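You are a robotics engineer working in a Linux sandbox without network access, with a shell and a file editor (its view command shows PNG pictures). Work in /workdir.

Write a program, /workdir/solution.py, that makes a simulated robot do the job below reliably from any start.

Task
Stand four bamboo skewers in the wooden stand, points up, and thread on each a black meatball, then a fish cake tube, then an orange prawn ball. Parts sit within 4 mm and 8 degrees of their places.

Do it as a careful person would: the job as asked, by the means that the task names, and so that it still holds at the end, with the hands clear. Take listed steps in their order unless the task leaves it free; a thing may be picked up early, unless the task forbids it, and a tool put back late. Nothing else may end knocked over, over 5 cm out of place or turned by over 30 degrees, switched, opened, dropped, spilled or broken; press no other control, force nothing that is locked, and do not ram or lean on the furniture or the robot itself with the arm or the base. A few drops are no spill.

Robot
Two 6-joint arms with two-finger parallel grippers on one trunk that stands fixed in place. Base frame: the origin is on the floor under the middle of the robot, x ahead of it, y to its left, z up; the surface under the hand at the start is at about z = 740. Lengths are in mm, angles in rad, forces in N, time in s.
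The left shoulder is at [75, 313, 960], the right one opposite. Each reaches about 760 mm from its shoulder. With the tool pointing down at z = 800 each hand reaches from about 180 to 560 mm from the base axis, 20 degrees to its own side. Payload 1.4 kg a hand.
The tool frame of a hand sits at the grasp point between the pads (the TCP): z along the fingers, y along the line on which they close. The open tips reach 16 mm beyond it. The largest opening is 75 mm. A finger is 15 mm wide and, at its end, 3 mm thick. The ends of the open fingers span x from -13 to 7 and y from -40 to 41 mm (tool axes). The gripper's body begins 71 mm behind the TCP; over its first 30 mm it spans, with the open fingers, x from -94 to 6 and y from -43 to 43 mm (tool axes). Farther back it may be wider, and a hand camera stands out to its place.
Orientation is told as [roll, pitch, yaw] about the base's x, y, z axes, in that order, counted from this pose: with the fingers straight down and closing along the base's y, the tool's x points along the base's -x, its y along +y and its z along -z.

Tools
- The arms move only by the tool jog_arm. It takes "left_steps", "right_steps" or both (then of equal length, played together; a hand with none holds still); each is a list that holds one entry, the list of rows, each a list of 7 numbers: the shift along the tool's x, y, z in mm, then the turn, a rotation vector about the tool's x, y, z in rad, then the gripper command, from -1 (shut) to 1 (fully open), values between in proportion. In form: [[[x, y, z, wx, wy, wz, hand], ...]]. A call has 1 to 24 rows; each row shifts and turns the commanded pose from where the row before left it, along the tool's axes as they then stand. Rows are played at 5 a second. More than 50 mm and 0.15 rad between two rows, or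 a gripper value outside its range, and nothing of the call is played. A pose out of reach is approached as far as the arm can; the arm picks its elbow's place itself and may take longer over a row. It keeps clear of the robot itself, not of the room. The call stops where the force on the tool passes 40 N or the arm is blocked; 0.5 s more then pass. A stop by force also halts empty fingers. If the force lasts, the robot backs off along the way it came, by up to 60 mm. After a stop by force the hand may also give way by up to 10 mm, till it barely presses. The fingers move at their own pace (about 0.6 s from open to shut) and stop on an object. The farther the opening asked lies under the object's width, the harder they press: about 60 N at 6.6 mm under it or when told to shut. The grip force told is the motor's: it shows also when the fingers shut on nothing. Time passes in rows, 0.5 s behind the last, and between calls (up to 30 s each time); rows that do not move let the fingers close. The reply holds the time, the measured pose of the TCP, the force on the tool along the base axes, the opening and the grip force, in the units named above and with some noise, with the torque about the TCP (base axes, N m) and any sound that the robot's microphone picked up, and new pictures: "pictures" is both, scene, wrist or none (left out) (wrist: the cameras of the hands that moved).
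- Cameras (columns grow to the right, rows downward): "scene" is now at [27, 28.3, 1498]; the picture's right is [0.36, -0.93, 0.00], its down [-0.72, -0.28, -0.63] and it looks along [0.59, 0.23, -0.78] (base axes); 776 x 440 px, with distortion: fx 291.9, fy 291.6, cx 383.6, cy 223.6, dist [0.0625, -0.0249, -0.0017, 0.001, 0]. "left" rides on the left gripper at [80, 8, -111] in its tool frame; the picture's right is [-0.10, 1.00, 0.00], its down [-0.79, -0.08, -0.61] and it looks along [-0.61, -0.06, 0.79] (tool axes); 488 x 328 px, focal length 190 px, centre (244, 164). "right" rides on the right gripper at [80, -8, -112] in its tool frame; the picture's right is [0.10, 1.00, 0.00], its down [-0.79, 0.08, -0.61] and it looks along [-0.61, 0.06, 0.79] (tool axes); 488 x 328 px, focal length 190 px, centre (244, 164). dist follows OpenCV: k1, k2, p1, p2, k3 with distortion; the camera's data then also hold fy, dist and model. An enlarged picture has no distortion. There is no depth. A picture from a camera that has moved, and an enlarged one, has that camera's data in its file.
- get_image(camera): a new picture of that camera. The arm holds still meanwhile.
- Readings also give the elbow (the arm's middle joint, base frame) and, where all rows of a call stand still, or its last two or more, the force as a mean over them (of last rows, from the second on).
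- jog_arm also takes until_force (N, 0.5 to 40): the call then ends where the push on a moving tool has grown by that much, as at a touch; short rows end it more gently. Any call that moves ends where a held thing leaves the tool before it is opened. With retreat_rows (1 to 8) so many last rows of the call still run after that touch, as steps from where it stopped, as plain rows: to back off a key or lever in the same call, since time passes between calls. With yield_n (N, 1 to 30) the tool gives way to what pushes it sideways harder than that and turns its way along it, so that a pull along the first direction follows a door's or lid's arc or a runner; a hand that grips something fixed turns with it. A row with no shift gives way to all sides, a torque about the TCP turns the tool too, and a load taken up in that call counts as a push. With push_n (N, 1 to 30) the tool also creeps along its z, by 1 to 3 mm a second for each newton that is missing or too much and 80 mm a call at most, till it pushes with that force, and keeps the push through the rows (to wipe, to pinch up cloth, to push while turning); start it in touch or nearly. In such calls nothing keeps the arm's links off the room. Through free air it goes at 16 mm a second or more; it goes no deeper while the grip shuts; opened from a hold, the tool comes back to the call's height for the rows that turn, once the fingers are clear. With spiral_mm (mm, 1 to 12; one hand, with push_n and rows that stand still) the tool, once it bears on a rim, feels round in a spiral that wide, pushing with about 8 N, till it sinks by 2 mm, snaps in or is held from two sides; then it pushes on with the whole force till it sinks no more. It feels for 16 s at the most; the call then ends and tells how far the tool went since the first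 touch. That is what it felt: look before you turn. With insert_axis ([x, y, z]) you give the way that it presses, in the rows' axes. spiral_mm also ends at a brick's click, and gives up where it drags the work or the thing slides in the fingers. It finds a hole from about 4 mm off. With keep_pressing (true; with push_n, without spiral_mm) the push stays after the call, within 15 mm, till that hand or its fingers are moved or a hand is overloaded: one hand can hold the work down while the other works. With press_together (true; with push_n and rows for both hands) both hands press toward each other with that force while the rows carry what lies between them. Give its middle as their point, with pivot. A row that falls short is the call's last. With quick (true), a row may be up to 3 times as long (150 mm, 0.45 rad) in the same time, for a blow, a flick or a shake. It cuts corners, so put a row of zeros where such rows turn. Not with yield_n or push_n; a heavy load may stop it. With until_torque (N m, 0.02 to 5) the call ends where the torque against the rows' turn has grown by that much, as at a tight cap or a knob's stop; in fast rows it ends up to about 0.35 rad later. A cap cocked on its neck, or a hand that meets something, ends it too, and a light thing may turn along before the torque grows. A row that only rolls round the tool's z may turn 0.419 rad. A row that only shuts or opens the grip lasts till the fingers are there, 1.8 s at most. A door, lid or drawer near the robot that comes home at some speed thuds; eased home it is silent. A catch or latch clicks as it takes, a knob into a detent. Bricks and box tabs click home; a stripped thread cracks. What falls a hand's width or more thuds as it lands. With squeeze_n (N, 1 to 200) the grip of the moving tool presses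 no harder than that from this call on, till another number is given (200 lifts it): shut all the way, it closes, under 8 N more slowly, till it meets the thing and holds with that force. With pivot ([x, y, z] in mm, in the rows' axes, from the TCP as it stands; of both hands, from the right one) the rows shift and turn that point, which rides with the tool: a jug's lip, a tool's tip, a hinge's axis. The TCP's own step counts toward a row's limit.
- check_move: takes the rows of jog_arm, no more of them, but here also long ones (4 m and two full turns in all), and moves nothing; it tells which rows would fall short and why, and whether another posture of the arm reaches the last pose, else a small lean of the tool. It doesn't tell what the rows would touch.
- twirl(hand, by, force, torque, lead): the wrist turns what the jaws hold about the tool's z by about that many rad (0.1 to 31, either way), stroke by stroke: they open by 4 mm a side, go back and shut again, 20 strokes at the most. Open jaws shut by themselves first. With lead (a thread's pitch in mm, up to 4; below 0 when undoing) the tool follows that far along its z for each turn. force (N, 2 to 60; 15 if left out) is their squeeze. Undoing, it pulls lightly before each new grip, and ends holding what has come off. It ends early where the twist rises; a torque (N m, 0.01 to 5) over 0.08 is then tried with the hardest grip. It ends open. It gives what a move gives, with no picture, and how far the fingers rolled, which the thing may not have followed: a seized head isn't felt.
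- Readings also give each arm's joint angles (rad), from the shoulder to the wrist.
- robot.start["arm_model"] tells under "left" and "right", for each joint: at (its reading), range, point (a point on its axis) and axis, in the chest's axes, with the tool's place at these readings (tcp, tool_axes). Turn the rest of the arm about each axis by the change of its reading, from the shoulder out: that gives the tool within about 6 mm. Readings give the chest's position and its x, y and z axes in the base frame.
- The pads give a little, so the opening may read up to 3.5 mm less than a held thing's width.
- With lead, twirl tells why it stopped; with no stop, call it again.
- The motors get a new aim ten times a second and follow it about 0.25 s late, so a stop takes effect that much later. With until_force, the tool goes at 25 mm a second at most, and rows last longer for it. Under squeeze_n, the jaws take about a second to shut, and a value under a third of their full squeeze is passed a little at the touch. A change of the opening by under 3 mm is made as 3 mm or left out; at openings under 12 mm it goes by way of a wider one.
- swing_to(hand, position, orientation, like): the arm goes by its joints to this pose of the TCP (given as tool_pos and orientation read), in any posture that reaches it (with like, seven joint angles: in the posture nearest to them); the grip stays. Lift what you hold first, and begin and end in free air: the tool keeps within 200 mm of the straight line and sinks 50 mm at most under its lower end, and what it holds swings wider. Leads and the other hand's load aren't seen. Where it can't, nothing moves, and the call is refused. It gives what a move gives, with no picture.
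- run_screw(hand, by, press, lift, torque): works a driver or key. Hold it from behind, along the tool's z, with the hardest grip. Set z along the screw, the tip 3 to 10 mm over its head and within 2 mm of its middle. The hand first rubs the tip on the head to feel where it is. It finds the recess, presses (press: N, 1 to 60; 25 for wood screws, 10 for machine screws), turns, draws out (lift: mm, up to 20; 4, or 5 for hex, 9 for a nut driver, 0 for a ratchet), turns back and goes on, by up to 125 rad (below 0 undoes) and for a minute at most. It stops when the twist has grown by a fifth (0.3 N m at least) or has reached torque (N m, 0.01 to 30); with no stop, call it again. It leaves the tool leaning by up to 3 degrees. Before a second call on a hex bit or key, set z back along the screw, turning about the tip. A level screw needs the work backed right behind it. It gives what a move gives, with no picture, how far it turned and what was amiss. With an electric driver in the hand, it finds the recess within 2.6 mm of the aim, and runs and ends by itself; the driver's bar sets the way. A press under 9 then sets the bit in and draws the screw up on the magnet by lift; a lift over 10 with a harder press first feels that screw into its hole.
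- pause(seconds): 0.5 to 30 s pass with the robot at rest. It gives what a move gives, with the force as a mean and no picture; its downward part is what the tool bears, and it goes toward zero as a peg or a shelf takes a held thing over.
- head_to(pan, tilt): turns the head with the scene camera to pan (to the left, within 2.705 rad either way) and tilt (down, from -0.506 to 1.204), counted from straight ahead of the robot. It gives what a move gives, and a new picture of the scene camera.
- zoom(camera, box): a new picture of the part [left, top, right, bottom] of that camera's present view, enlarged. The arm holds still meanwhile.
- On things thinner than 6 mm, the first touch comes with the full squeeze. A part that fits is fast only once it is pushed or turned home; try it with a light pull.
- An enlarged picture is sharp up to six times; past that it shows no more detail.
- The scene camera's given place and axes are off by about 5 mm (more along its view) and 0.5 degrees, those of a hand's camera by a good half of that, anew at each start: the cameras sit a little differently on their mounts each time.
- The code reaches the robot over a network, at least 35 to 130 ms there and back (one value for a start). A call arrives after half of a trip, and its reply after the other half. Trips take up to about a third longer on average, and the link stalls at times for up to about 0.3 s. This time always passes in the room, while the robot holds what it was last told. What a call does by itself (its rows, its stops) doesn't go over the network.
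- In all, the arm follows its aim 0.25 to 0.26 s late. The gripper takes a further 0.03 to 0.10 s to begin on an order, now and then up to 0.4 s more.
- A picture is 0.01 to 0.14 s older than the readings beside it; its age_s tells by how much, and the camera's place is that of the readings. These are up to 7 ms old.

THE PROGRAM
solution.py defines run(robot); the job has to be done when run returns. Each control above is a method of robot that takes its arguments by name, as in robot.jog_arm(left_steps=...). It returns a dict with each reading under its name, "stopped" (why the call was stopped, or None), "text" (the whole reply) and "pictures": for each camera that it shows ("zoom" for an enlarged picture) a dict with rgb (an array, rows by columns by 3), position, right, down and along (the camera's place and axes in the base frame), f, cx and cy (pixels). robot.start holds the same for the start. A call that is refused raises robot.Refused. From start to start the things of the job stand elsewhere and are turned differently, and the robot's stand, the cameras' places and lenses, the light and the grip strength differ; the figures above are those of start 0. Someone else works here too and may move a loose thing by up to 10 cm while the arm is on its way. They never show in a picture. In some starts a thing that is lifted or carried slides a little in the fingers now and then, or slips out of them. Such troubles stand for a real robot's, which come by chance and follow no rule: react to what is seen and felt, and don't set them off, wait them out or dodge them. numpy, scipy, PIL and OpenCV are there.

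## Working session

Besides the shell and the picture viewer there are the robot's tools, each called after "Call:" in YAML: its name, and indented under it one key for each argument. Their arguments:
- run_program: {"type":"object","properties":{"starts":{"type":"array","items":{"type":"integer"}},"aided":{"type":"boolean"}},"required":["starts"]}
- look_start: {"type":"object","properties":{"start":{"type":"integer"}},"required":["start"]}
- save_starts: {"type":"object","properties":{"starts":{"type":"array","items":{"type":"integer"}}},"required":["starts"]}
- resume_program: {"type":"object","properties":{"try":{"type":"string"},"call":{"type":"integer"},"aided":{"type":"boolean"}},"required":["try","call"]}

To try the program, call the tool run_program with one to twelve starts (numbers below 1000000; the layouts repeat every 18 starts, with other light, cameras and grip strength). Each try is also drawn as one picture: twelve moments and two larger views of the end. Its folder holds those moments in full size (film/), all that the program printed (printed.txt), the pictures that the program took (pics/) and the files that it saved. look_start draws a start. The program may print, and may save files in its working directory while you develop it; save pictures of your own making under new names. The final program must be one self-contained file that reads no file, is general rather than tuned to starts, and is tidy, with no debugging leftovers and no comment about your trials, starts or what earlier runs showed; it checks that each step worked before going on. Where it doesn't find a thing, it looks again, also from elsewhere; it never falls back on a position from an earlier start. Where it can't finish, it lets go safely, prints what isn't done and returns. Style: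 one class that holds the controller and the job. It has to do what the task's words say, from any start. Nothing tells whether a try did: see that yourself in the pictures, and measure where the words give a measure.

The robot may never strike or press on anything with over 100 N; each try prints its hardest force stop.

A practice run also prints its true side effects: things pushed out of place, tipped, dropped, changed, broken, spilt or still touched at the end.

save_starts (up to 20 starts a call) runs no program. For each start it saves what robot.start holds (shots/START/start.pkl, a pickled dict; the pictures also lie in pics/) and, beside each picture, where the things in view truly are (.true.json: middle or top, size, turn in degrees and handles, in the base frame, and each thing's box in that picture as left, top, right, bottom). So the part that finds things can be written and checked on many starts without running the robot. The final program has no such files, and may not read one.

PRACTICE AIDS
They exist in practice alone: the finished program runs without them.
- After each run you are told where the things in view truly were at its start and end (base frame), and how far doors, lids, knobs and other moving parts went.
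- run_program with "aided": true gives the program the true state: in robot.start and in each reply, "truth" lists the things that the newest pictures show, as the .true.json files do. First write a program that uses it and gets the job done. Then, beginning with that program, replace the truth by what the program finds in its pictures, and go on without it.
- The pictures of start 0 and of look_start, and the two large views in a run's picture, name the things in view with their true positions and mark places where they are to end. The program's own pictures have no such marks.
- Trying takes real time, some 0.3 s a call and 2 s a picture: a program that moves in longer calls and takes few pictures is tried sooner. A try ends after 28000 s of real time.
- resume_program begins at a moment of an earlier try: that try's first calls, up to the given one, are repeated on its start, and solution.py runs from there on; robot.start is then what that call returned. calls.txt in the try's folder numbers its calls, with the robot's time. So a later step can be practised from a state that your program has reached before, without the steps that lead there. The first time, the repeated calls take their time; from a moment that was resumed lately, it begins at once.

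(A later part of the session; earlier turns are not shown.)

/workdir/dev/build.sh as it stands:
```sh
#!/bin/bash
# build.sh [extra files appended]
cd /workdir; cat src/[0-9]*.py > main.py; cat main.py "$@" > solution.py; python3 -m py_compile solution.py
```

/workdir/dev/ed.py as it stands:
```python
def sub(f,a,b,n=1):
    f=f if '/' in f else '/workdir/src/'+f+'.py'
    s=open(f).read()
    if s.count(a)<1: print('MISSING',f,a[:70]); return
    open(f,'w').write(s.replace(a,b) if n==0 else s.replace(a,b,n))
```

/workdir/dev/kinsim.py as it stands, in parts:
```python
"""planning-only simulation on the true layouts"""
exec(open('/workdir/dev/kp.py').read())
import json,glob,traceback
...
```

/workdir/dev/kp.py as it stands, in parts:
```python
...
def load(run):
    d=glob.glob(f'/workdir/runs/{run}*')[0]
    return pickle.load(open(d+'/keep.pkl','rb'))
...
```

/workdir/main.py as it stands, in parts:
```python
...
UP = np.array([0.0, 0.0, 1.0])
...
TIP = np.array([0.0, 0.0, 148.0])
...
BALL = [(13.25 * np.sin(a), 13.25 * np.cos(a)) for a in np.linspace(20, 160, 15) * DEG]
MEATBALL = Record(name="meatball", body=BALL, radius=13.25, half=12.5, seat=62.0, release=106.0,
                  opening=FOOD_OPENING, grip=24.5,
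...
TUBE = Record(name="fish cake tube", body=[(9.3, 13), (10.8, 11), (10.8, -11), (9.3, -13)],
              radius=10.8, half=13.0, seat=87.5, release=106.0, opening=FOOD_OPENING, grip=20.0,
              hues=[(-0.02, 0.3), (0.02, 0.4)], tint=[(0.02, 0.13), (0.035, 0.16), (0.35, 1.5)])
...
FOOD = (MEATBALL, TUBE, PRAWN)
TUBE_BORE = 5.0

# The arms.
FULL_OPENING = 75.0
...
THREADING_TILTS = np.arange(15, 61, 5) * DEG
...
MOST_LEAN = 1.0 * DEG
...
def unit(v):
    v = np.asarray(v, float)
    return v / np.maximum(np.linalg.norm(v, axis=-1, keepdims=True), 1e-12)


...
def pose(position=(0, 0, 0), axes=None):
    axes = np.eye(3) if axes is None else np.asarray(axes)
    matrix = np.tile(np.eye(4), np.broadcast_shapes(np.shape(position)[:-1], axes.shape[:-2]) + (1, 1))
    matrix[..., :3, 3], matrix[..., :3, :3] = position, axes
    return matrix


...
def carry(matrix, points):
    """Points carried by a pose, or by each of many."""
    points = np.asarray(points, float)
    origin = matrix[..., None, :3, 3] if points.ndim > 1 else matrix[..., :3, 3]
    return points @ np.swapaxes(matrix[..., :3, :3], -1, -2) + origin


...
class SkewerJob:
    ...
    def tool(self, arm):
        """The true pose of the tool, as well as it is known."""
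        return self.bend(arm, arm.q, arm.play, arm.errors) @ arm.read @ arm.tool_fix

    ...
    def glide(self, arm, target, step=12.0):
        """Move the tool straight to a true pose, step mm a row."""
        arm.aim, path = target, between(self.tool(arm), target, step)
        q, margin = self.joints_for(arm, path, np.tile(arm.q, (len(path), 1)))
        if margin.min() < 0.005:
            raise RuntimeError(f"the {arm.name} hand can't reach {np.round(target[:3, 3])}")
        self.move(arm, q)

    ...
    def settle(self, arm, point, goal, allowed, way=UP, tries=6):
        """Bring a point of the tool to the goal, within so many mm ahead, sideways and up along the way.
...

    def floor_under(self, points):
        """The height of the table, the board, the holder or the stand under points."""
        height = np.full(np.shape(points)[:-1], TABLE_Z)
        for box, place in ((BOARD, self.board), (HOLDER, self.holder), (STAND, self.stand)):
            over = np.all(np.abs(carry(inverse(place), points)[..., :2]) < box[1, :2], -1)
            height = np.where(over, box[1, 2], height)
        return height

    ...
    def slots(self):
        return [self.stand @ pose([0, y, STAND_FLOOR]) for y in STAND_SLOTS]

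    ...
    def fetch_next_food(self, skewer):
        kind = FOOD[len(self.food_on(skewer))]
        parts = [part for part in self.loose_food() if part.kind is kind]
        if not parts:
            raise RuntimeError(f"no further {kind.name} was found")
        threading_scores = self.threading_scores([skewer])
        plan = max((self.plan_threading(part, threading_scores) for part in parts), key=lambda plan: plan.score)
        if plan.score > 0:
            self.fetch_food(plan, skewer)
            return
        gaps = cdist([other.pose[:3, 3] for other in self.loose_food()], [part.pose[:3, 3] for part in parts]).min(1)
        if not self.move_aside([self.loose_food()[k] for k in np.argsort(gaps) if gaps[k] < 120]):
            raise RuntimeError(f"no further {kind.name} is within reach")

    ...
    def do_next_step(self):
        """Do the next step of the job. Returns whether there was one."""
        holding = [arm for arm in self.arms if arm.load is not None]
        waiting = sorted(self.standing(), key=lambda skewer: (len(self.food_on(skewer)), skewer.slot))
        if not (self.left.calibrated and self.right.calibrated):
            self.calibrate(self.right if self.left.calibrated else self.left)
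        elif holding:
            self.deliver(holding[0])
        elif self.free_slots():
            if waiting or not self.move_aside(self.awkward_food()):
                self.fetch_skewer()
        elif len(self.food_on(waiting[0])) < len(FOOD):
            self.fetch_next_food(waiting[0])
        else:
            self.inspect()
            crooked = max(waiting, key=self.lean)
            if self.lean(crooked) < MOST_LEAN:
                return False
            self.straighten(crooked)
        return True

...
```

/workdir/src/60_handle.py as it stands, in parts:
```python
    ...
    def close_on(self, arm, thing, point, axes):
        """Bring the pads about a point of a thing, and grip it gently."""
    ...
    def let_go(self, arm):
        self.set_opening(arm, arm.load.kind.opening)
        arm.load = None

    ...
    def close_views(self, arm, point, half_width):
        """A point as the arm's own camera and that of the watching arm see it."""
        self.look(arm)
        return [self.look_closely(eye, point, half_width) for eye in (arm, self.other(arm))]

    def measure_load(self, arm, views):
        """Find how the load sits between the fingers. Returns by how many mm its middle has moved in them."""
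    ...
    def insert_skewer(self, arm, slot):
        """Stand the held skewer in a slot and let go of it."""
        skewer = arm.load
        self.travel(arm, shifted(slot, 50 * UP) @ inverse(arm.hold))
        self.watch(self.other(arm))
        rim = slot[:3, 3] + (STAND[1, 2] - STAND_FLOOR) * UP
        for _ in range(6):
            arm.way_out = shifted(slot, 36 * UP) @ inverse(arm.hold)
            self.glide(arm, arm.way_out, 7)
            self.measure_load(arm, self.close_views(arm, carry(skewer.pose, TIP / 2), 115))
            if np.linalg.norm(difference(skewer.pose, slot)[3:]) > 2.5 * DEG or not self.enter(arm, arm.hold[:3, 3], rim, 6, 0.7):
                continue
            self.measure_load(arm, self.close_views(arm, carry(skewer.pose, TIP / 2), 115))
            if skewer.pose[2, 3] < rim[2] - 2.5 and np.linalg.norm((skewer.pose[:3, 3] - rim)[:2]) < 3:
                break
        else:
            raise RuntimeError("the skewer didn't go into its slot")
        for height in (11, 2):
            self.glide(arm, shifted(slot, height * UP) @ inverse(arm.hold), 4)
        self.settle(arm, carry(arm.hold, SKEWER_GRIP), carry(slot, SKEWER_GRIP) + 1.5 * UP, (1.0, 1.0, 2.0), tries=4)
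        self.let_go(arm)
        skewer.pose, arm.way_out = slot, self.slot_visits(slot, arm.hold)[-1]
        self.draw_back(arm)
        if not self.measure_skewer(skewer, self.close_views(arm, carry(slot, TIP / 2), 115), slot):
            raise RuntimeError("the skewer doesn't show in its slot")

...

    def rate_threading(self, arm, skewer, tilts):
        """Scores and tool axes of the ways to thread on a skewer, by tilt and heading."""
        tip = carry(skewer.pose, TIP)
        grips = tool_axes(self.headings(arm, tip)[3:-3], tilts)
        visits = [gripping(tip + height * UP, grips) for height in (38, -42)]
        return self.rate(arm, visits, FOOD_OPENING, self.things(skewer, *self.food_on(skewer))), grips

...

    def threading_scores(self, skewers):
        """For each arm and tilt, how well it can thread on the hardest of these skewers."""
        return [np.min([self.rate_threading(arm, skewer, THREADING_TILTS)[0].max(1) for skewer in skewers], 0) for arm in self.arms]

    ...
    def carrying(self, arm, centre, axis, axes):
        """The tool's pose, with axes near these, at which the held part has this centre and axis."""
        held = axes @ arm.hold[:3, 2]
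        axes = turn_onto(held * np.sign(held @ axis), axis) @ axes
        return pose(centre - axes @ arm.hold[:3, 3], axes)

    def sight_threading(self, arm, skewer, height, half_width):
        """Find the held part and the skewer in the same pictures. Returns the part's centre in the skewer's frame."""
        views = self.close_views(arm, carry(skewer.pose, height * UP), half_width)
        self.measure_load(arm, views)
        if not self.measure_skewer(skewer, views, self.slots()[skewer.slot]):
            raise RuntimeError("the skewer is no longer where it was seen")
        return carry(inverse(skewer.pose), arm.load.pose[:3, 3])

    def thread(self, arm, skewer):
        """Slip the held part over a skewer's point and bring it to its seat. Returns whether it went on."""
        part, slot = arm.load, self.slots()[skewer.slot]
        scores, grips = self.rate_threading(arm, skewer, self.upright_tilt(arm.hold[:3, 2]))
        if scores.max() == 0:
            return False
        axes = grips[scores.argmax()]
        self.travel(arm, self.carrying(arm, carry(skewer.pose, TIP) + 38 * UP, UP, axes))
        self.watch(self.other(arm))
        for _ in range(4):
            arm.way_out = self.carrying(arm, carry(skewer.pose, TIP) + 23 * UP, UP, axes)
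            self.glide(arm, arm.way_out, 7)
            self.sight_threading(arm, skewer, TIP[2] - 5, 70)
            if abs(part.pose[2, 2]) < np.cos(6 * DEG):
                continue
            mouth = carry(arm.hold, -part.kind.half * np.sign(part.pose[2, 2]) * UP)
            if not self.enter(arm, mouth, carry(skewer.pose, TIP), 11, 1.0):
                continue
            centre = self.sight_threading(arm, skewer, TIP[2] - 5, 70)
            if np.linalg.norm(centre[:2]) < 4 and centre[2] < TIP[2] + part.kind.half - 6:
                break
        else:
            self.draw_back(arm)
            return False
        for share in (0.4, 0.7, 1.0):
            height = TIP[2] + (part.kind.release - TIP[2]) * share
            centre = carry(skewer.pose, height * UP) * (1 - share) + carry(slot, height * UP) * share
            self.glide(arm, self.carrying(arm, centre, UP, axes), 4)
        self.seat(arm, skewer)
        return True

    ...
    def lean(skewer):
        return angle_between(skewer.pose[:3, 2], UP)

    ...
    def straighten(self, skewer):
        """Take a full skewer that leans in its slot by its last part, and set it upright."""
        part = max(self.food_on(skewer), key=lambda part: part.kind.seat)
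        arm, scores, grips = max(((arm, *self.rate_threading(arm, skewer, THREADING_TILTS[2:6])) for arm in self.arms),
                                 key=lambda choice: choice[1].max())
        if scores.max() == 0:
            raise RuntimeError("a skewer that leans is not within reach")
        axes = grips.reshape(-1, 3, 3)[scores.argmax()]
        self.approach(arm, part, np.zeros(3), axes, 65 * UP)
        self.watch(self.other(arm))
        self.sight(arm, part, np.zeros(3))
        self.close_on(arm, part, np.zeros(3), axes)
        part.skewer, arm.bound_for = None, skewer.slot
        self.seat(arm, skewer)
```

```bash
cd /workdir; grep -n "found meatball" runs/027_start26/log.txt | cut -c1-150 | head -7; for s in 19 20 21 23 25; do echo $s $(grep -c "straighten" runs/027_start$s/log.txt); done; grep -n "RAISE" -B8 runs/027_start20/log.txt | cut -c1-180; awk '/inspect/{p=1} p' runs/027_start25/log.txt | grep "inspect\|straighten\|skewer share" | cut -c1-160 | head -50
```

```text
14:   5.8 c10    found meatball[341.9 116.1 752.5] [0. 0. 1.] est-true [-0.1 -0.1  0.5] tilt 0.0/0.0
17:   5.8 c13    found meatball[429.3 219.2 762.2] [0. 0. 1.] est-true [0.1 0.3 0.2] tilt 0.0/0.0
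18:   5.8 c13    found meatball[490.4 310.3 762.2] [0. 0. 1.] est-true [-0.   0.5  0.2] tilt 0.0/0.0
22:   5.8 c15    found meatball[393.  318.6 752.5] [0. 0. 1.] est-true [ 4.6  4.5 -9.5] tilt 0.0/0.0
543: 360.4 c331   found meatball[393.  318.6 752.5] [0. 0. 1.] est-true [ 4.6  4.6 -9.5] tilt 0.0/0.0
566: 360.4 c345   found meatball[393.  318.6 752.5] [0. 0. 1.] est-true [ 4.6  4.6 -9.5] tilt 0.0/0.0
588: 360.4 c359   found meatball[393.  318.6 752.5] [0. 0. 1.] est-true [ 4.6  4.6 -9.5] tilt 0.0/0.0
19 1
20 1
21 0
23 2
25 9
509- 376.7 c310   = True
510- 376.7 c310  STEP
511- 376.7 c310  fetch_food plan(left meatball[368.3 152.  752.5] 1.66) skewer[472.  -16.9 761.9]
512- 376.7 c310   watch right
513- 376.7 c310   travel left P[348.2 152.6 804.6] z[ 0.57 -0.02 -0.82]
514- 381.4 c311    drive left 14 dq [ -67 -317 1066 -740   43   53] err [ 5.4 10.  -6.2  4.   3.3 -0.7] [-0.46 -1.15 -1.76] F [1.5, 0.8, 2.6] w 38.7 0.0 
515- 382.3 c312   look#112 left True [0.32 1.89 0.06] [-0.09 -0.11  0.26]
516- 382.3 c313   fit#113 meatball share 0.04 moved [-0.43 -1.3  -0.5 ] [0. 0. 0.] est-true [ 38.6 -41.   -1. ] tilt 0.0/99.0
517: 382.3 c313   RAISE the meatball is no longer where it was seen
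 741.9 c680  inspect
 748.1 c688   fit#274 skewer share 0.97 moved [-0.49  0.37 -0.18] [ 0.06  1.8  -0.16] est-true [-0.1  0.3 -0.2] tilt 1.8/2.0
 748.1 c688   fit#275 skewer share 0.98 moved [-0.66 -0.36 -0.18] [ 0.14  0.07 -0.11] est-true [-0.5  0.5 -0.2] tilt 0.2/0.0
 748.1 c688   fit#276 skewer share 0.96 moved [-1.23 -0.24 -0.15] [ 0.05  3.79 -0.08] est-true [-0.3 -0.3 -0.3] tilt 3.8/4.0
 748.1 c688   fit#277 skewer share 0.97 moved [-0.67 -0.31 -0.14] [ 0.12  0.09 -0.14] est-true [-0.5 -0.4 -0.1] tilt 0.1/0.0
 748.1 c688  straighten skewer[473.8  35.1 761.9]
 764.5 c704     fit#296 skewer share 0.87 moved [-0.72 -0.48 -0.15] [-0.82  0.46 -0.05] est-true [-0.1  1.6 -0.2] tilt 0.9/1.0
 766.5 c708     fit#299 skewer share 0.92 moved [-0.58 -0.47 -0.2 ] [-0.9  -0.21 -0.13] est-true [-0.8  1.7 -0.2] tilt 0.9/1.0
 768.6 c712     fit#302 skewer share 0.87 moved [-0.5  -0.41 -0.25] [-0.18 -0.08 -0.09] est-true [-0.6  1.9 -0.2] tilt 0.2/2.0
 773.2 c717    fit#304 skewer share 0.99 moved [-1.05 -0.02 -0.37] [-0.14  4.09 -0.16] est-true [ 0.2  0.2 -0.6] tilt 4.1/4.0
 773.2 c717  inspect
 780.1 c725   fit#309 skewer share 0.97 moved [-0.22  0.48 -0.19] [ 0.05  1.86 -0.16] est-true [ 0.2  0.5 -0.2] tilt 1.9/2.0
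 780.1 c725   fit#310 skewer share 0.99 moved [-0.44 -0.22 -0.14] [ 0.11  0.09 -0.03] est-true [-0.3  0.7 -0.1] tilt 0.1/0.0
 780.1 c725   fit#311 skewer share 0.97 moved [-0.99 -0.01 -0.25] [ 0.1   4.07 -0.11] est-true [ 0.3 -0.1 -0.4] tilt 4.1/4.0
 780.1 c725   fit#312 skewer share 0.96 moved [-0.17 -0.27 -0.37] [ 0.1   0.06 -0.19] est-true [-0.1 -0.4 -0.4] tilt 0.1/0.0
 780.1 c725  straighten skewer[474.   35.4 761.8]
 796.1 c741     fit#331 skewer share 0.90 moved [-0.67 -0.53 -0.23] [-0.47  0.65 -0.14] est-true [-0.8  1.1 -0.2] tilt 0.8/1.0
 799.1 c746     fit#334 skewer share 0.95 moved [-0.41 -0.45 -0.34] [-0.52 -0.36 -0.14] est-true [ 0.1  1.3 -0.3] tilt 0.6/0.0
 802.0 c751     fit#337 skewer share 0.95 moved [-0.65 -0.43 -0.13] [-0.04  0.07 -0.17] est-true [-0.5  1.7 -0.1] tilt 0.1/1.0
 806.6 c756    fit#339 skewer share 0.97 moved [-1.06 -0.15 -0.42] [-0.14  4.08 -0.12] est-true [ 0.2  0.1 -0.6] tilt 4.1/4.0
 806.6 c756  inspect
 813.3 c764   fit#344 skewer share 0.91 moved [-0.27  0.44 -0.  ] [-0.01  1.98 -0.07] est-true [ 0.3  0.5 -0. ] tilt 2.0/2.0
 813.3 c764   fit#345 skewer share 0.96 moved [-0.54 -0.23 -0.08] [0.09 0.13 0.06] est-true [-0.3  0.7 -0.1] tilt 0.2/0.0
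 813.3 c764   fit#346 skewer share 0.99 moved [-1.1  -0.14 -0.24] [0.11 4.12 0.02] est-true [ 0.2 -0.2 -0.4] tilt 4.1/4.0
 813.3 c764   fit#347 skewer share 0.98 moved [-0.25 -0.25 -0.3 ] [ 0.05  0.09 -0.16] est-true [-0.1 -0.3 -0.3] tilt 0.1/0.0
 813.3 c764  straighten skewer[473.9  35.2 761.8]
 828.1 c779     fit#366 skewer share 0.87 moved [-0.7  -0.38 -0.21] [ 0.09  0.52 -0.13] est-true [-0.   0.5 -0.2] tilt 0.5/1.0
 832.8 c784    fit#368 skewer share 0.99 moved [-0.98 -0.27 -0.37] [-0.08  4.03 -0.16] est-true [ 0.2  0.9 -0.5] tilt 4.0/4.0
 832.8 c784  inspect
 839.5 c792   fit#373 skewer share 0.93 moved [-0.19  0.38 -0.1 ] [-0.02  1.97 -0.14] est-true [-0.6  0.5 -0.1] tilt 2.0/2.0
 839.5 c792   fit#374 skewer share 0.99 moved [-0.52 -0.24 -0.19] [0.07 0.11 0.01] est-true [-0.4  0.7 -0.2] tilt 0.1/0.0
 839.5 c792   fit#375 skewer share 0.97 moved [-1.07 -0.22 -0.19] [0.15 4.11 0.05] est-true [ 0.3  0.6 -0.4] tilt 4.1/4.0
 839.5 c792   fit#376 skewer share 0.98 moved [-0.22 -0.22 -0.31] [ 0.07  0.05 -0.29] est-true [-0.1 -0.3 -0.3] tilt 0.1/0.0
 839.5 c792  straighten skewer[473.9  35.1 761.8]
 853.7 c806     fit#395 skewer share 0.85 moved [-0.9  -0.28 -0.25] [-0.02  0.7  -0.13] est-true [ 0.   0.8 -0.3] tilt 0.7/1.0
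 855.6 c810     fit#398 skewer share 0.98 moved [-0.53 -0.46 -0.21] [-0.58 -0.27 -0.12] est-true [ 0.1  1.3 -0.2] tilt 0.6/0.0
 858.9 c815     fit#401 skewer share 0.97 moved [-0.39 -0.45 -0.21] [-0.6  -0.66 -0.12] est-true [-0.2  1.4 -0.2] tilt 0.9/1.0
 864.4 c822     fit#404 skewer share 0.96 moved [-0.53 -0.31 -0.07] [ 0.52  0.79 -0.15] est-true [-0.5  1.1 -0.1] tilt 0.9/2.0
 869.1 c827    fit#406 skewer share 0.99 moved [-0.98  0.04 -0.43] [-0.18  4.06 -0.14] est-true [ 0.3  0.3 -0.6] tilt 4.1/4.0
 869.1 c827  inspect
 875.8 c835   fit#411 skewer share 0.98 moved [-0.19  0.4  -0.13] [ 0.02  2.17 -0.14] est-true [-0.3  0.4 -0.2] tilt 2.2/2.0
 875.8 c835   fit#412 skewer share 0.99 moved [-0.46 -0.17 -0.1 ] [0.14 0.12 0.01] est-true [-0.3  0.7 -0.1] tilt 0.2/0.0
 875.8 c835   fit#413 skewer share 0.96 moved [-0.97  0.11 -0.33] [0.09 4.08 0.02] est-true [ 0.3  0.  -0.5] tilt 4.1/4.0
 875.8 c835   fit#414 skewer share 0.98 moved [-0.1  -0.24 -0.34] [ 0.08  0.01 -0.27] est-true [-0.1 -0.3 -0.3] tilt 0.1/0.0
 875.8 c835  straighten skewer[474.   35.5 761.7]
 894.4 c853     fit#433 skewer share 0.78 moved [-0.68 -0.26 -0.16] [-0.82 -0.58 -0.05] est-true [-0.4  1.8 -0.2] tilt 1.0/0.0
 896.3 c857     fit#436 skewer share 0.88 moved [-0.43 -0.36 -0.25] [-0.53 -0.39 -0.03] est-true [-0.9  2.4 -0.3] tilt 0.7/2.0
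 898.2 c861     fit#439 skewer share 0.90 moved [-0.51 -0.19 -0.04] [-0.04 -0.09 -0.  ] est-true [-0.6  1.9 -0. ] tilt 0.1/2.0
 902.9 c866    fit#441 skewer share 0.97 moved [-1.35  0.26 -0.24] [-0.21  4.03 -0.08] est-true [-0.1  0.6 -0.4] tilt 4.0/4.0
 902.9 c866  inspect
```

```bash
cd /workdir; cat > /tmp/t.py <<'EOF'
exec(open('/workdir/dev/kp.py').read())
K=load('027_start25');last=None
for n,k in enumerate(K):
    if k['call']<640: continue
    T=[t for t in k['truth'] if 'centre' in t and abs(t['centre'][0]-477)<12 and abs(t['centre'][1]-35)<10 and t['centre'][2]>800]
    s=' '.join('%s(%d,%d,%d)%d'%(t['name'].replace('pierced ','')[0],t['centre'][0]-477,t['centre'][1]-35,t['centre'][2],min(t['tilt'],180-t['tilt'])) for t in sorted(T,key=lambda t:t['centre'][2]))
    s+=' held' if any(a['load'] for a in k['arms'].values()) else ''
    if s!=last and len(T)==4: print(k['call'],s)
    last=s if len(T)==4 else last
EOF
python3 /tmp/t.py | head -60; awk '/c688  straighten/,/c717  inspect/' runs/027_start25/log.txt | cut -c1-190 | grep -v "look#\|= "
```

```text
641 m(4,-1,824)4 b(4,0,836)4 f(7,0,849)5 p(7,0,875)5
649 m(4,-1,824)4 b(4,0,836)4 f(7,0,849)5 p(7,0,875)5 held
663 m(4,-1,824)4 b(4,0,836)4 f(7,0,849)5 p(7,0,875)6 held
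678 m(4,-1,824)4 b(4,0,836)4 f(7,0,849)5 p(7,0,875)6
702 m(0,-1,824)1 b(0,-1,836)1 f(2,0,849)3 p(1,-1,875)6 held
706 m(0,-2,824)1 b(0,-1,836)1 f(2,-1,850)2 p(0,-1,875)5 held
710 m(0,-2,824)2 b(0,-2,836)2 f(2,-2,850)3 p(1,-3,876)5 held
715 m(4,-1,824)4 b(4,0,836)4 f(7,0,849)6 p(7,-1,875)6
739 m(1,-2,824)1 b(1,-1,836)1 f(3,-1,849)3 p(1,-1,875)6 held
744 m(0,-2,824)0 b(-1,-1,836)0 f(1,-1,849)2 p(0,-2,876)5 held
749 m(0,-2,824)1 b(0,-2,836)1 f(2,-2,850)2 p(1,-2,877)4 held
754 m(4,-1,824)4 b(4,0,836)4 f(7,0,849)6 p(7,-1,875)6
777 m(0,-2,824)1 b(0,-1,836)1 f(2,-1,850)2 p(1,-2,875)5 held
782 m(4,-1,824)4 b(4,-1,836)4 f(7,0,849)6 p(7,-1,875)6
804 m(0,-1,824)1 b(0,-1,836)1 f(2,0,849)3 p(1,-1,877)5 held
808 m(-1,-1,824)0 b(-1,-1,836)0 f(1,0,849)2 p(0,-1,877)5 held
813 m(-1,-2,824)1 b(-1,-1,836)1 f(1,-1,849)2 p(0,-2,877)4 held
820 m(1,-3,824)2 b(1,-2,836)2 f(3,-2,849)3 p(2,-4,877)4 held
825 m(4,-1,824)4 b(4,0,836)4 f(7,0,849)6 p(7,-1,875)6
851 m(-1,-2,824)0 b(-1,-1,836)0 f(1,-1,849)2 p(-1,-1,876)5 held
855 m(0,-2,824)2 b(0,-2,836)2 f(2,-2,850)3 p(1,-3,876)4 held
859 m(0,-3,824)2 b(0,-2,836)2 f(2,-2,849)3 p(1,-4,877)4 held
864 m(4,-1,824)4 b(4,0,836)4 f(7,0,849)6 p(7,-1,875)6
888 m(0,-2,824)1 b(0,-1,836)1 f(2,-1,849)3 p(1,-2,875)5 held
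893 m(0,-2,824)2 b(0,-2,836)2 f(2,-2,849)3 p(1,-3,875)4 held
898 m(4,-1,824)4 b(4,0,836)4 f(7,0,849)6 p(7,-1,875)6
924 m(0,-2,824)1 b(0,-1,836)1 f(3,-1,849)3 p(1,-1,876)6 held
926 m(0,-2,824)1 b(0,-1,836)1 f(2,-1,849)3 p(1,-1,876)6 held
928 m(0,-2,824)1 b(0,-1,836)1 f(2,-1,849)2 p(0,-1,876)5 held
933 m(0,-1,824)1 b(0,-1,836)1 f(2,0,849)2 p(0,-1,875)2
955 m(-1,-1,824)0 b(-1,-1,836)0 f(1,0,849)2 p(-1,-1,875)2 held
960 m(-1,-1,824)0 b(-1,-1,836)0 f(1,0,849)2 p(-1,-1,875)2
983 m(-1,-1,824)0 b(-1,-1,836)0 f(1,0,849)2 p(-1,-1,875)2 held
992 m(-1,-1,824)0 b(-1,-1,836)0 f(1,0,849)2 p(-1,-1,875)2
 748.1 c688  straighten skewer[473.8  35.1 761.9]
 748.1 c688   watch right
 750.3 c689   opening left 39.0 () -> 39.0 0.1 
 750.3 c689   travel left P[479.2  38.4 946.6] z[ 0.24 -0.35 -0.91]
 753.6 c690    drive left 11 dq [  739   998 -1107   106   513   618] err [ -0.1 -14.9  19.8  -4.6  -1.7  -4.6] [-2.55  1.43  1.31] F [-7.5, 5.1, -3.4] w 39.0 0.0 
 753.6 c690   watch right
 754.4 c692   fit#291 prawn ball share 0.98 moved [0.18 0.64 0.16] [0. 0. 0.] est-true [-0.3  0.3  0.4] tilt 3.8/6.0
 754.4 c692   close_on left prawn ball[481.7  35.7 875.4] [0. 0. 0.] array
 754.4 c692    glide left P[479.4  39.  884.8] z[ 0.24 -0.35 -0.91]
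 756.7 c693     drive left 6 dq [   1   20  217 -236    3    4] err [ 1.1 -0.7  7.6 -3.3  0.9  1.6] [-1.37  0.26 -1.8 ] F [0.4, 0.1, 1.8] w 39.0 0.2 
 757.5 c695    fit#293 prawn ball share 1.00 moved [-0.29  0.58 -0.06] [0. 0. 0.] est-true [-0.6  0.9  0.4] tilt 3.8/6.0
 757.5 c695    settle left [-1.   0.   7.5] [481.41  36.24 875.35] [2.00,1.00,2.00]
 758.5 c696     drive left 1 dq [0 0 0 0 9 0] err [ 0.6  1.4  1.  -2.5 -0.2  2.5] [-0.08 -0.43 -0.84] F [3.7, -1.0, 2.5] w 39.0 0.1 
 759.5 c697    opening left 28.8 () -> 28.9 0.0 
 760.7 c698    opening left 26.8 () -> 26.3 2.2 
 760.7 c698   seat left skewer[473.8  35.1 761.9]
 760.7 c698    settle left [-1.64  0.    7.85] [474.99  35.37 876.5 ] [0.80,1.00,1.50]
 761.9 c699     drive left 1 dq [  0  -6   0  21 -21   0] err [ 0.7  1.   2.2 -7.9  5.7  2.3] [ 1.28 -0.15 -0.84] F [6.3, -2.9, -0.9] w 26.3 2.0 
 762.8 c700     drive left 1 dq [ 0 -3  0  5 -6  0] err [ 0.   2.4  1.6 -6.   6.3  0. ] [ 1.24  0.47 -1.43] F [4.8, -2.8, -1.6] w 26.3 1.9 
 763.8 c701     drive left 1 dq [ 0 -3  0  4 -6  0] err [-0.3  2.   0.8 -0.5  3.6 -1.7] [ 0.23  0.77 -1.22] F [5.3, -2.8, -1.5] w 26.3 2.1 
 763.8 c701    sight_threading left skewer[473.8  35.1 761.9] 95 90
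 764.5 c704     fit#295 prawn ball share 0.86 moved [ 0.6  -0.76  0.21] [0. 0. 0.] est-true [-0.1  1.1  0.3] tilt 5.0/6.0
 764.5 c704     fit#296 skewer share 0.87 moved [-0.72 -0.48 -0.15] [-0.82  0.46 -0.05] est-true [-0.1  1.6 -0.2] tilt 0.9/1.0
 764.5 c704    settle left [-2.61  0.07  8.05] [475.    33.79 876.5 ] [0.80,1.00,1.50]
 765.7 c705     drive left 1 dq [  0   0   0  -1 -11   0] err [-0.1  1.1 -2.8  3.6  4.3  0.5] [0.23 0.7  0.03] F [5.2, -2.3, -0.6] w 26.3 2.4 
 765.7 c705    sight_threading left skewer[474.3  34.9 761.9] 95 90
 766.5 c708     fit#298 prawn ball share 0.85 moved [-0.13 -0.01 -0.11] [0. 0. 0.] est-true [0.1 0.1 0.5] tilt 5.2/5.0
 766.5 c708     fit#299 skewer share 0.92 moved [-0.58 -0.47 -0.2 ] [-0.9  -0.21 -0.13] est-true [-0.8  1.7 -0.2] tilt 0.9/1.0
 766.5 c708    settle left [-2.51 -0.03  8.13] [475.52  32.66 876.5 ] [0.80,1.00,1.50]
 767.8 c709     drive left 1 dq [ 0  0  0 -5 -8  0] err [-0.3 -0.6  0.5 -0.4  1.  -0.4] [0.18 0.25 0.15] F [2.5, -1.0, -1.6] w 26.3 2.0 
 767.8 c709    sight_threading left skewer[474.4  34.9 761.8] 95 90
 768.6 c712     fit#301 prawn ball share 0.87 moved [-0.01  0.1  -0.19] [0. 0. 0.] est-true [-0.4  0.6 -0.1] tilt 5.2/5.0
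 768.6 c712     fit#302 skewer share 0.87 moved [-0.5  -0.41 -0.25] [-0.18 -0.08 -0.09] est-true [-0.6  1.9 -0.2] tilt 0.2/2.0
 768.6 c712    let_go left
 769.7 c713     opening left 39.0 () -> 39.3 0.1 
 769.7 c713    glide left P[472.6  37.4 947.6] z[ 0.21 -0.36 -0.91] 8
 772.5 c714     drive left 9 dq [  -3  -13 -237  250    0   -2] err [-1.5 -0.5  1.4  3.9 -6.4 -1. ] [-1.2   0.36 -0.23] F [-6.5, 3.2, -1.4] w 39.3 0.1 
 773.2 c717    fit#304 skewer share 0.99 moved [-1.05 -0.02 -0.37] [-0.14  4.09 -0.16] est-true [ 0.2  0.2 -0.6] tilt 4.1/4.0
 773.2 c717    fit#305 prawn ball share 0.99 moved [-0.17 -0.65  0.52] [0. 0. 0.] est-true [-0.2  0.7 -0.1] tilt 4.1/6.0
 773.2 c717  STEP
 773.2 c717  inspect
```

```bash
cd /workdir; python3 dev/kp.py 027_start25 296 302 304
```

```text
(no output)
```

View /tmp/m.png

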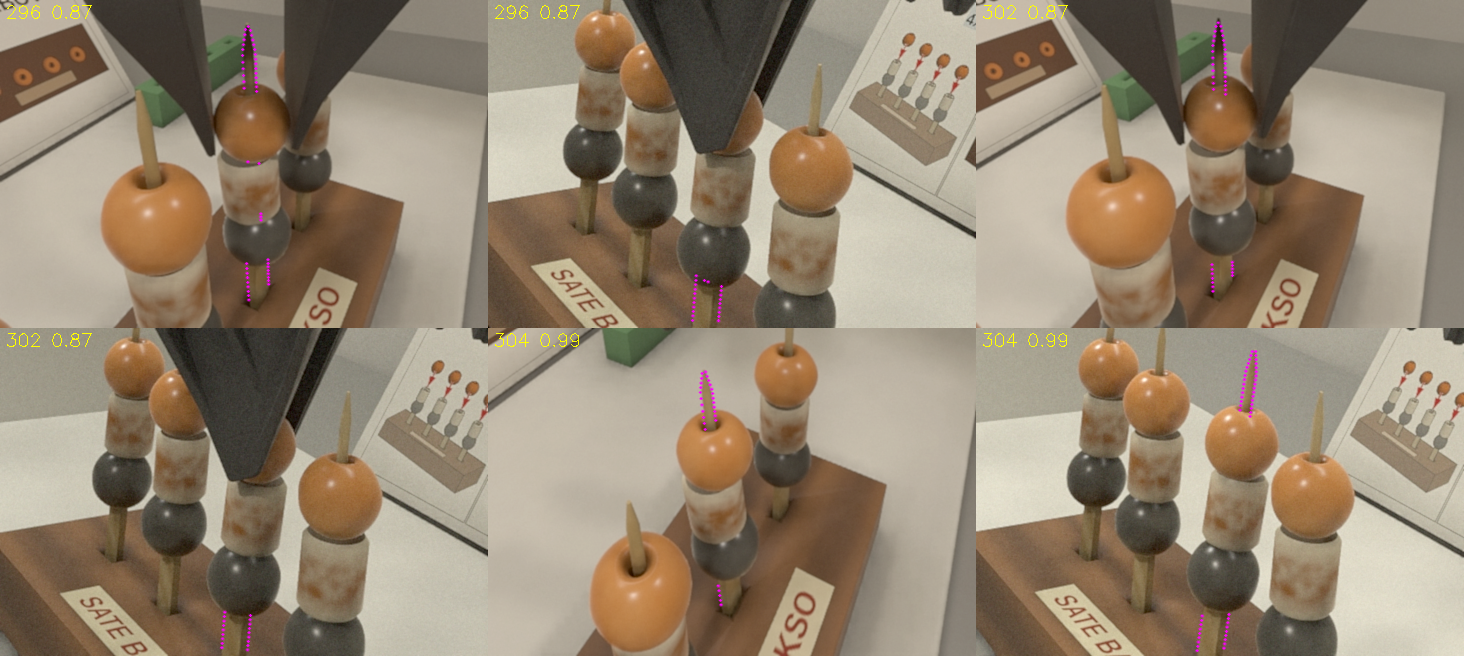

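```bash
cd /workdir; cat > /tmp/e.py <<'EOF'
import sys,re; sys.path.insert(0,'/workdir/dev')
from ed import sub
sub('00_head','release=106.0','release=89.5',0)
s=open('/workdir/src/60_handle.py').read()
sub('60_handle',s[s.index('        for share in (0.4, 0.7, 1.0):'):s.index('        self.let_go(arm)\n        part.skewer, part.pose')],'''        self.glide(arm, self.carrying(arm, carry(skewer.pose, TIP) - 12 * UP, UP, axes), 4)
        self.seat(arm, skewer, skewer.pose[:3, 3])
        return True

    def seat(self, arm, skewer, foot):
        """Bring the part on a skewer down over a point at the skewer's foot, let go of it and see that it sits."""
        part, slot, axes = arm.load, self.slots()[skewer.slot], self.tool(arm)[:3, :3]
        goal = foot + part.kind.release * UP
        for height in np.linspace(part.pose[2, 3] - goal[2], 0, int(abs(part.pose[2, 3] - goal[2]) / 14) + 2)[1:]:
            self.glide(arm, self.carrying(arm, goal + (height + 1) * UP, UP, axes), 4)
        self.measure_load(arm, self.close_views(arm, part.pose[:3, 3], 50))
        self.settle(arm, arm.hold[:3, 3], goal, (0.7, 0.9, 1.5), tries=5)
''')
sub('60_handle','''        self.close_on(arm, part, np.zeros(3), axes)
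        part.skewer, arm.bound_for = None, skewer.slot
        self.seat(arm, skewer)
''','''        self.close_on(arm, part, np.zeros(3), axes)
        part.skewer, arm.bound_for = None, skewer.slot
        self.seat(arm, skewer, skewer.pose[:3, 3] - HOLE_PLAY * unit(skewer.pose[:3, 2] * [1, 1, 0]))
''')
sub('60_handle','''by its last part, and set it upright."""''','''by its last part, and set it upright with that as a counterweight."""''')
sub('60_handle','''    def sight_threading(self, arm, skewer, height, half_width):''','''    def sight_threading(self, arm, skewer):''')
sub('60_handle','carry(skewer.pose, height * UP), half_width)','carry(skewer.pose, TIP) - 5 * UP, 70)')
sub('60_handle','self.sight_threading(arm, skewer, TIP[2] - 5, 70)','self.sight_threading(arm, skewer)',0)
sub('60_handle','part, slot = arm.load, self.slots()[skewer.slot]\n        scores','part = arm.load\n        scores')
sub('60_handle','''    def rate_threading(self, arm, skewer, tilts):
        """Scores and tool axes of the ways to thread on a skewer, by tilt and heading."""''','''    def rate_threading(self, arm, skewer, kind, tilts):
        """Scores and tool axes of the ways to thread a kind of food on a skewer, by tilt and heading."""''')
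sub('60_handle','for height in (38, -42)]','for height in (38, kind.release - TIP[2])]')
sub('60_handle','def threading_scores(self, skewers):','def threading_scores(self, skewers, kind=TUBE):')
sub('60_handle','self.rate_threading(arm, skewer, THREADING_TILTS)[0]','self.rate_threading(arm, skewer, kind, THREADING_TILTS)[0]')
sub('60_handle','self.rate_threading(arm, skewer, self.upright','self.rate_threading(arm, skewer, part.kind, self.upright')
sub('60_handle','self.rate_threading(arm, skewer, THREADING_TILTS[2:6])','self.rate_threading(arm, skewer, part.kind, THREADING_TILTS[2:6])')
sub('70_job','self.threading_scores([skewer])','self.threading_scores([skewer], kind)')
sub('00_head','TUBE_BORE = 5.0\n','TUBE_BORE = 5.0\nHOLE_PLAY = 1.3\n')
sub('70_job','crooked = max(waiting, key=self.lean)\n            if self.lean(crooked) < MOST_LEAN:','crooked = min(waiting, key=lambda skewer: skewer.pose[2, 2])\n            if crooked.pose[2, 2] > np.cos(MOST_LEAN):')
import glob
f=[f for f in glob.glob('/workdir/src/*.py') if 'def floor_under' in open(f).read()][0]
sub(f,'< box[1, :2], -1)','< box[1, :2] + 3, -1)')
EOF
python3 /tmp/e.py; dev/build.sh dev/hooks.py; (python3 dev/kinsim.py 0 4 5 6 7 9 > /tmp/k1.txt 2>&1 &  python3 dev/kinsim.py 11 12 14 15 16 17 > /tmp/k2.txt 2>&1; wait); cat /tmp/k1.txt /tmp/k2.txt | sed 's/\[[-0-9,]*\]//g'
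```

```text
0 26s y0 110 n 12 MOVE Rp(5,20) down(311,50,lean 0) Lm(14,35) Lm(15,40) Lm(0,45) Lm(-47,35) Lf(8,35) Lf(15,40) Lf(-23,40) Lf(-6,35) Lp(-44,35) Rp(30,45) Rp(12,35) Lp(3,30)
4 26s y0 -40 n 12 MOVE Lm(-3,20) down(351,-20,lean 0) Lm(-13,35) Lm(-26,40) Lm(-4,45) Rm(43,35) Lf(0,35) Lf(-4,40) Lf(-25,40) Rf(21,35) Rp(8,35) Rp(5,35) Rp(21,35) Rp(14,35)
5 21s y0 60 n 12 MOVE Lm(38,-24) down(291,-60,lean 0) Lm(6,35) Lm(3,45) Lm(-3,45) Rm(57,35) Lf(-1,35) Lf(8,40) Rf(28,35) Lf(-47,45) Lp(-42,35) Rp(43,35) Rp(34,35) Rp(34,35)
6 17s y0 60 n 12 Lm(-4,35) Lm(4,45) Lm(11,45) Lm(-35,35) Lf(0,35) Lf(-1,40) Lf(-28,45) Lf(-10,50) Lp(-38,35) Rp(18,35) Rp(24,35) Rp(33,35)
7 22s y0 60 n 12 MOVE Lm(-3,20) down(472,221,lean 0) Lm(-10,35) Lm(12,45) Lm(-32,45) Lm(9,35) Lf(-1,35) Lf(-3,40) Lf(6,40) Lf(-38,50) Lp(-60,35) Rp(10,35) Rp(20,35) Rp(-2,30)
9 23s y0 -40 n 12 MOVE Rp(0,-24) down(351,20,lean 0) Lm(-2,35) Lm(-13,40) Lm(-18,45) Lm(-43,50) Lf(-9,35) Lf(-2,35) Lf(-18,50) Rf(21,50) Rp(10,35) Rp(26,35) Rp(34,35) Rp(59,35)
11 25s y0 60 n 12 MOVE Rp(0,25) down(291,60,lean 0) MOVE Lm(38,-14) down(291,-60,lean 0) Lm(7,35) Lm(-19,45) Lm(-25,45) Rm(58,35) Lf(1,35) Lf(-47,35) Rf(28,35) Lf(-7,45) Lp(-58,35) Lp(-21,35) Rp(29,35) Rp(9,35)
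12 23s y0 60 n 12 MOVE Lm(38,-4) down(351,-20,lean 0) MOVE Rp(16,-9) down(291,60,lean 0) Lm(-31,35) Lm(9,45) Lm(16,25) Rm(43,35) Lf(-63,35) Lf(1,45) Lf(9,35) Lf(-50,45) Lp(-58,35) Rp(34,35) Rp(22,35) Rp(61,35)
14 29s y0 -40 n 12 MOVE Rp(0,20) down(289,58,lean 0) MOVE Lm(0,25) down(291,-60,lean 0) MOVE Rp(16,-24) down(472,-201,lean 0) Lm(0,35) Lm(-24,40) Lm(-57,45) Rm(57,35) Lf(-10,35) Rf(21,25) Lf(-16,40) Lf(-6,45) Lp(-58,35) Rp(13,35) Rp(35,35) Rp(21,35)
15 21s y0 -40 n 12 MOVE Lm(5,20) down(450,121,lean 8) Lm(-20,35) Lm(-24,40) Lm(-16,45) Rm(-4,30) Lf(0,35) Lf(-11,40) Lf(-25,40) Lf(-20,50) Rp(-2,35) Rp(40,35) Rp(12,35) Rp(12,35)
16 29s y0 -40 n 12 MOVE Lm(-130,45) down(349,-18,lean 0) MOVE Rp(16,-19) down(472,-201,lean 24) MOVE Rp(13,20) down(472,-200,lean 0) Lm(-40,35) Lm(-8,40) Lm(-28,45) Rm(44,35) Lf(0,35) Rf(49,40) Rf(48,35) Lf(-6,45) Rp(13,35) Rp(30,35) Rp(-3,35) Rp(0,35)
17 19s y0 60 n 12 MOVE Rp(14,45) down(349,18,lean 0) MOVE Rp(0,20) down(469,-161,lean 9) Lm(-32,35) Lm(4,45) Lm(-9,45) Lm(23,35) Lf(-1,35) Lf(-13,45) Lf(6,40) Rf(26,40) Lp(-44,35) Rp(33,35) Rp(18,35) Rp(26,35)
```

```bash
cd /workdir; cat > /tmp/e.py <<'EOF'
import sys,re; sys.path.insert(0,'/workdir/dev')
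from ed import sub
sub('60_handle','''        if arm.way_out is not None:
            self.glide(arm, arm.way_out, 8)
        arm.way_out = None
''','''        way_out, arm.way_out = arm.way_out, None
        if way_out is not None:
            self.glide(arm, way_out, 8)
''')
sub('70_job','troubles < 6','troubles < 8')
EOF
python3 /tmp/e.py; dev/build.sh dev/hooks.py; cat > dev/sum.py <<'EOF'
import sys,re,glob,numpy as np
for run in sys.argv[1:]:
  for d in sorted(glob.glob(f'/workdir/runs/{run}*')):
    L=open(d+'/log.txt').read().splitlines()
    n=lambda k:sum(k in l for l in L)
    slips=[];top=0;held=False
    for l in L:
        if ' thread ' in l or 'insert_skewer' in l or 'set_down' in l: held=True
        if 'STEP' in l or 'let_go' in l: held=False
        m=re.search(r'(c\d+) +fit#(\d+) (\w+).*moved \[(.*?)\] \[(.*?)\]',l)
        if m and held and (np.linalg.norm([float(x) for x in m[4].split()])>3.0): slips.append(m[1]+m[3][0]+'#'+m[2])
    print(d.split('/')[-1],'straighten',n('straighten'),'thread',n(' thread '),'sights',n('sight_threading'),'setdown',n('set_down'),'TEXT',[re.search(r'c\d+',l)[0] for l in L if 'TEXT' in l],'slips',slips,[re.sub(' +',' ',l)[:90] for l in L if 'RAISE' in l][:4])
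EOF
python3 dev/sum.py 026 027
```

```text
026_start0 straighten 0 thread 12 sights 24 setdown 1 TEXT [] slips ['c146s#46', 'c212s#68'] []
026_start16 straighten 0 thread 12 sights 26 setdown 2 TEXT [] slips ['c154s#47', 'c212s#64', 'c248s#77', 'c286s#90'] []
026_start4 straighten 0 thread 13 sights 25 setdown 1 TEXT [] slips [] [' 588.9 c474 RAISE the right arm finds no free way to [477. -64. 953.]']
026_start6 straighten 0 thread 12 sights 24 setdown 0 TEXT ['c303'] slips ['c74s#23', 'c106s#34'] []
027_start19 straighten 1 thread 12 sights 37 setdown 0 TEXT [] slips ['c77s#24', 'c107s#35', 'c186s#61'] []
027_start20 straighten 1 thread 12 sights 32 setdown 1 TEXT [] slips ['c75s#23', 'c117s#36', 'c459f#172'] [' 382.3 c313 RAISE the meatball is no longer where it was seen']
027_start21 straighten 0 thread 12 sights 34 setdown 0 TEXT ['c238'] slips ['c75s#24', 'c106s#35'] []
027_start23 straighten 2 thread 12 sights 34 setdown 1 TEXT [] slips ['c113s#35'] []
027_start25 straighten 9 thread 12 sights 53 setdown 1 TEXT [] slips ['c118s#35', 'c150s#46', 'c498f#182'] []
027_start26 straighten 0 thread 3 sights 7 setdown 0 TEXT [] slips ['c75s#25', 'c150s#49'] []
```

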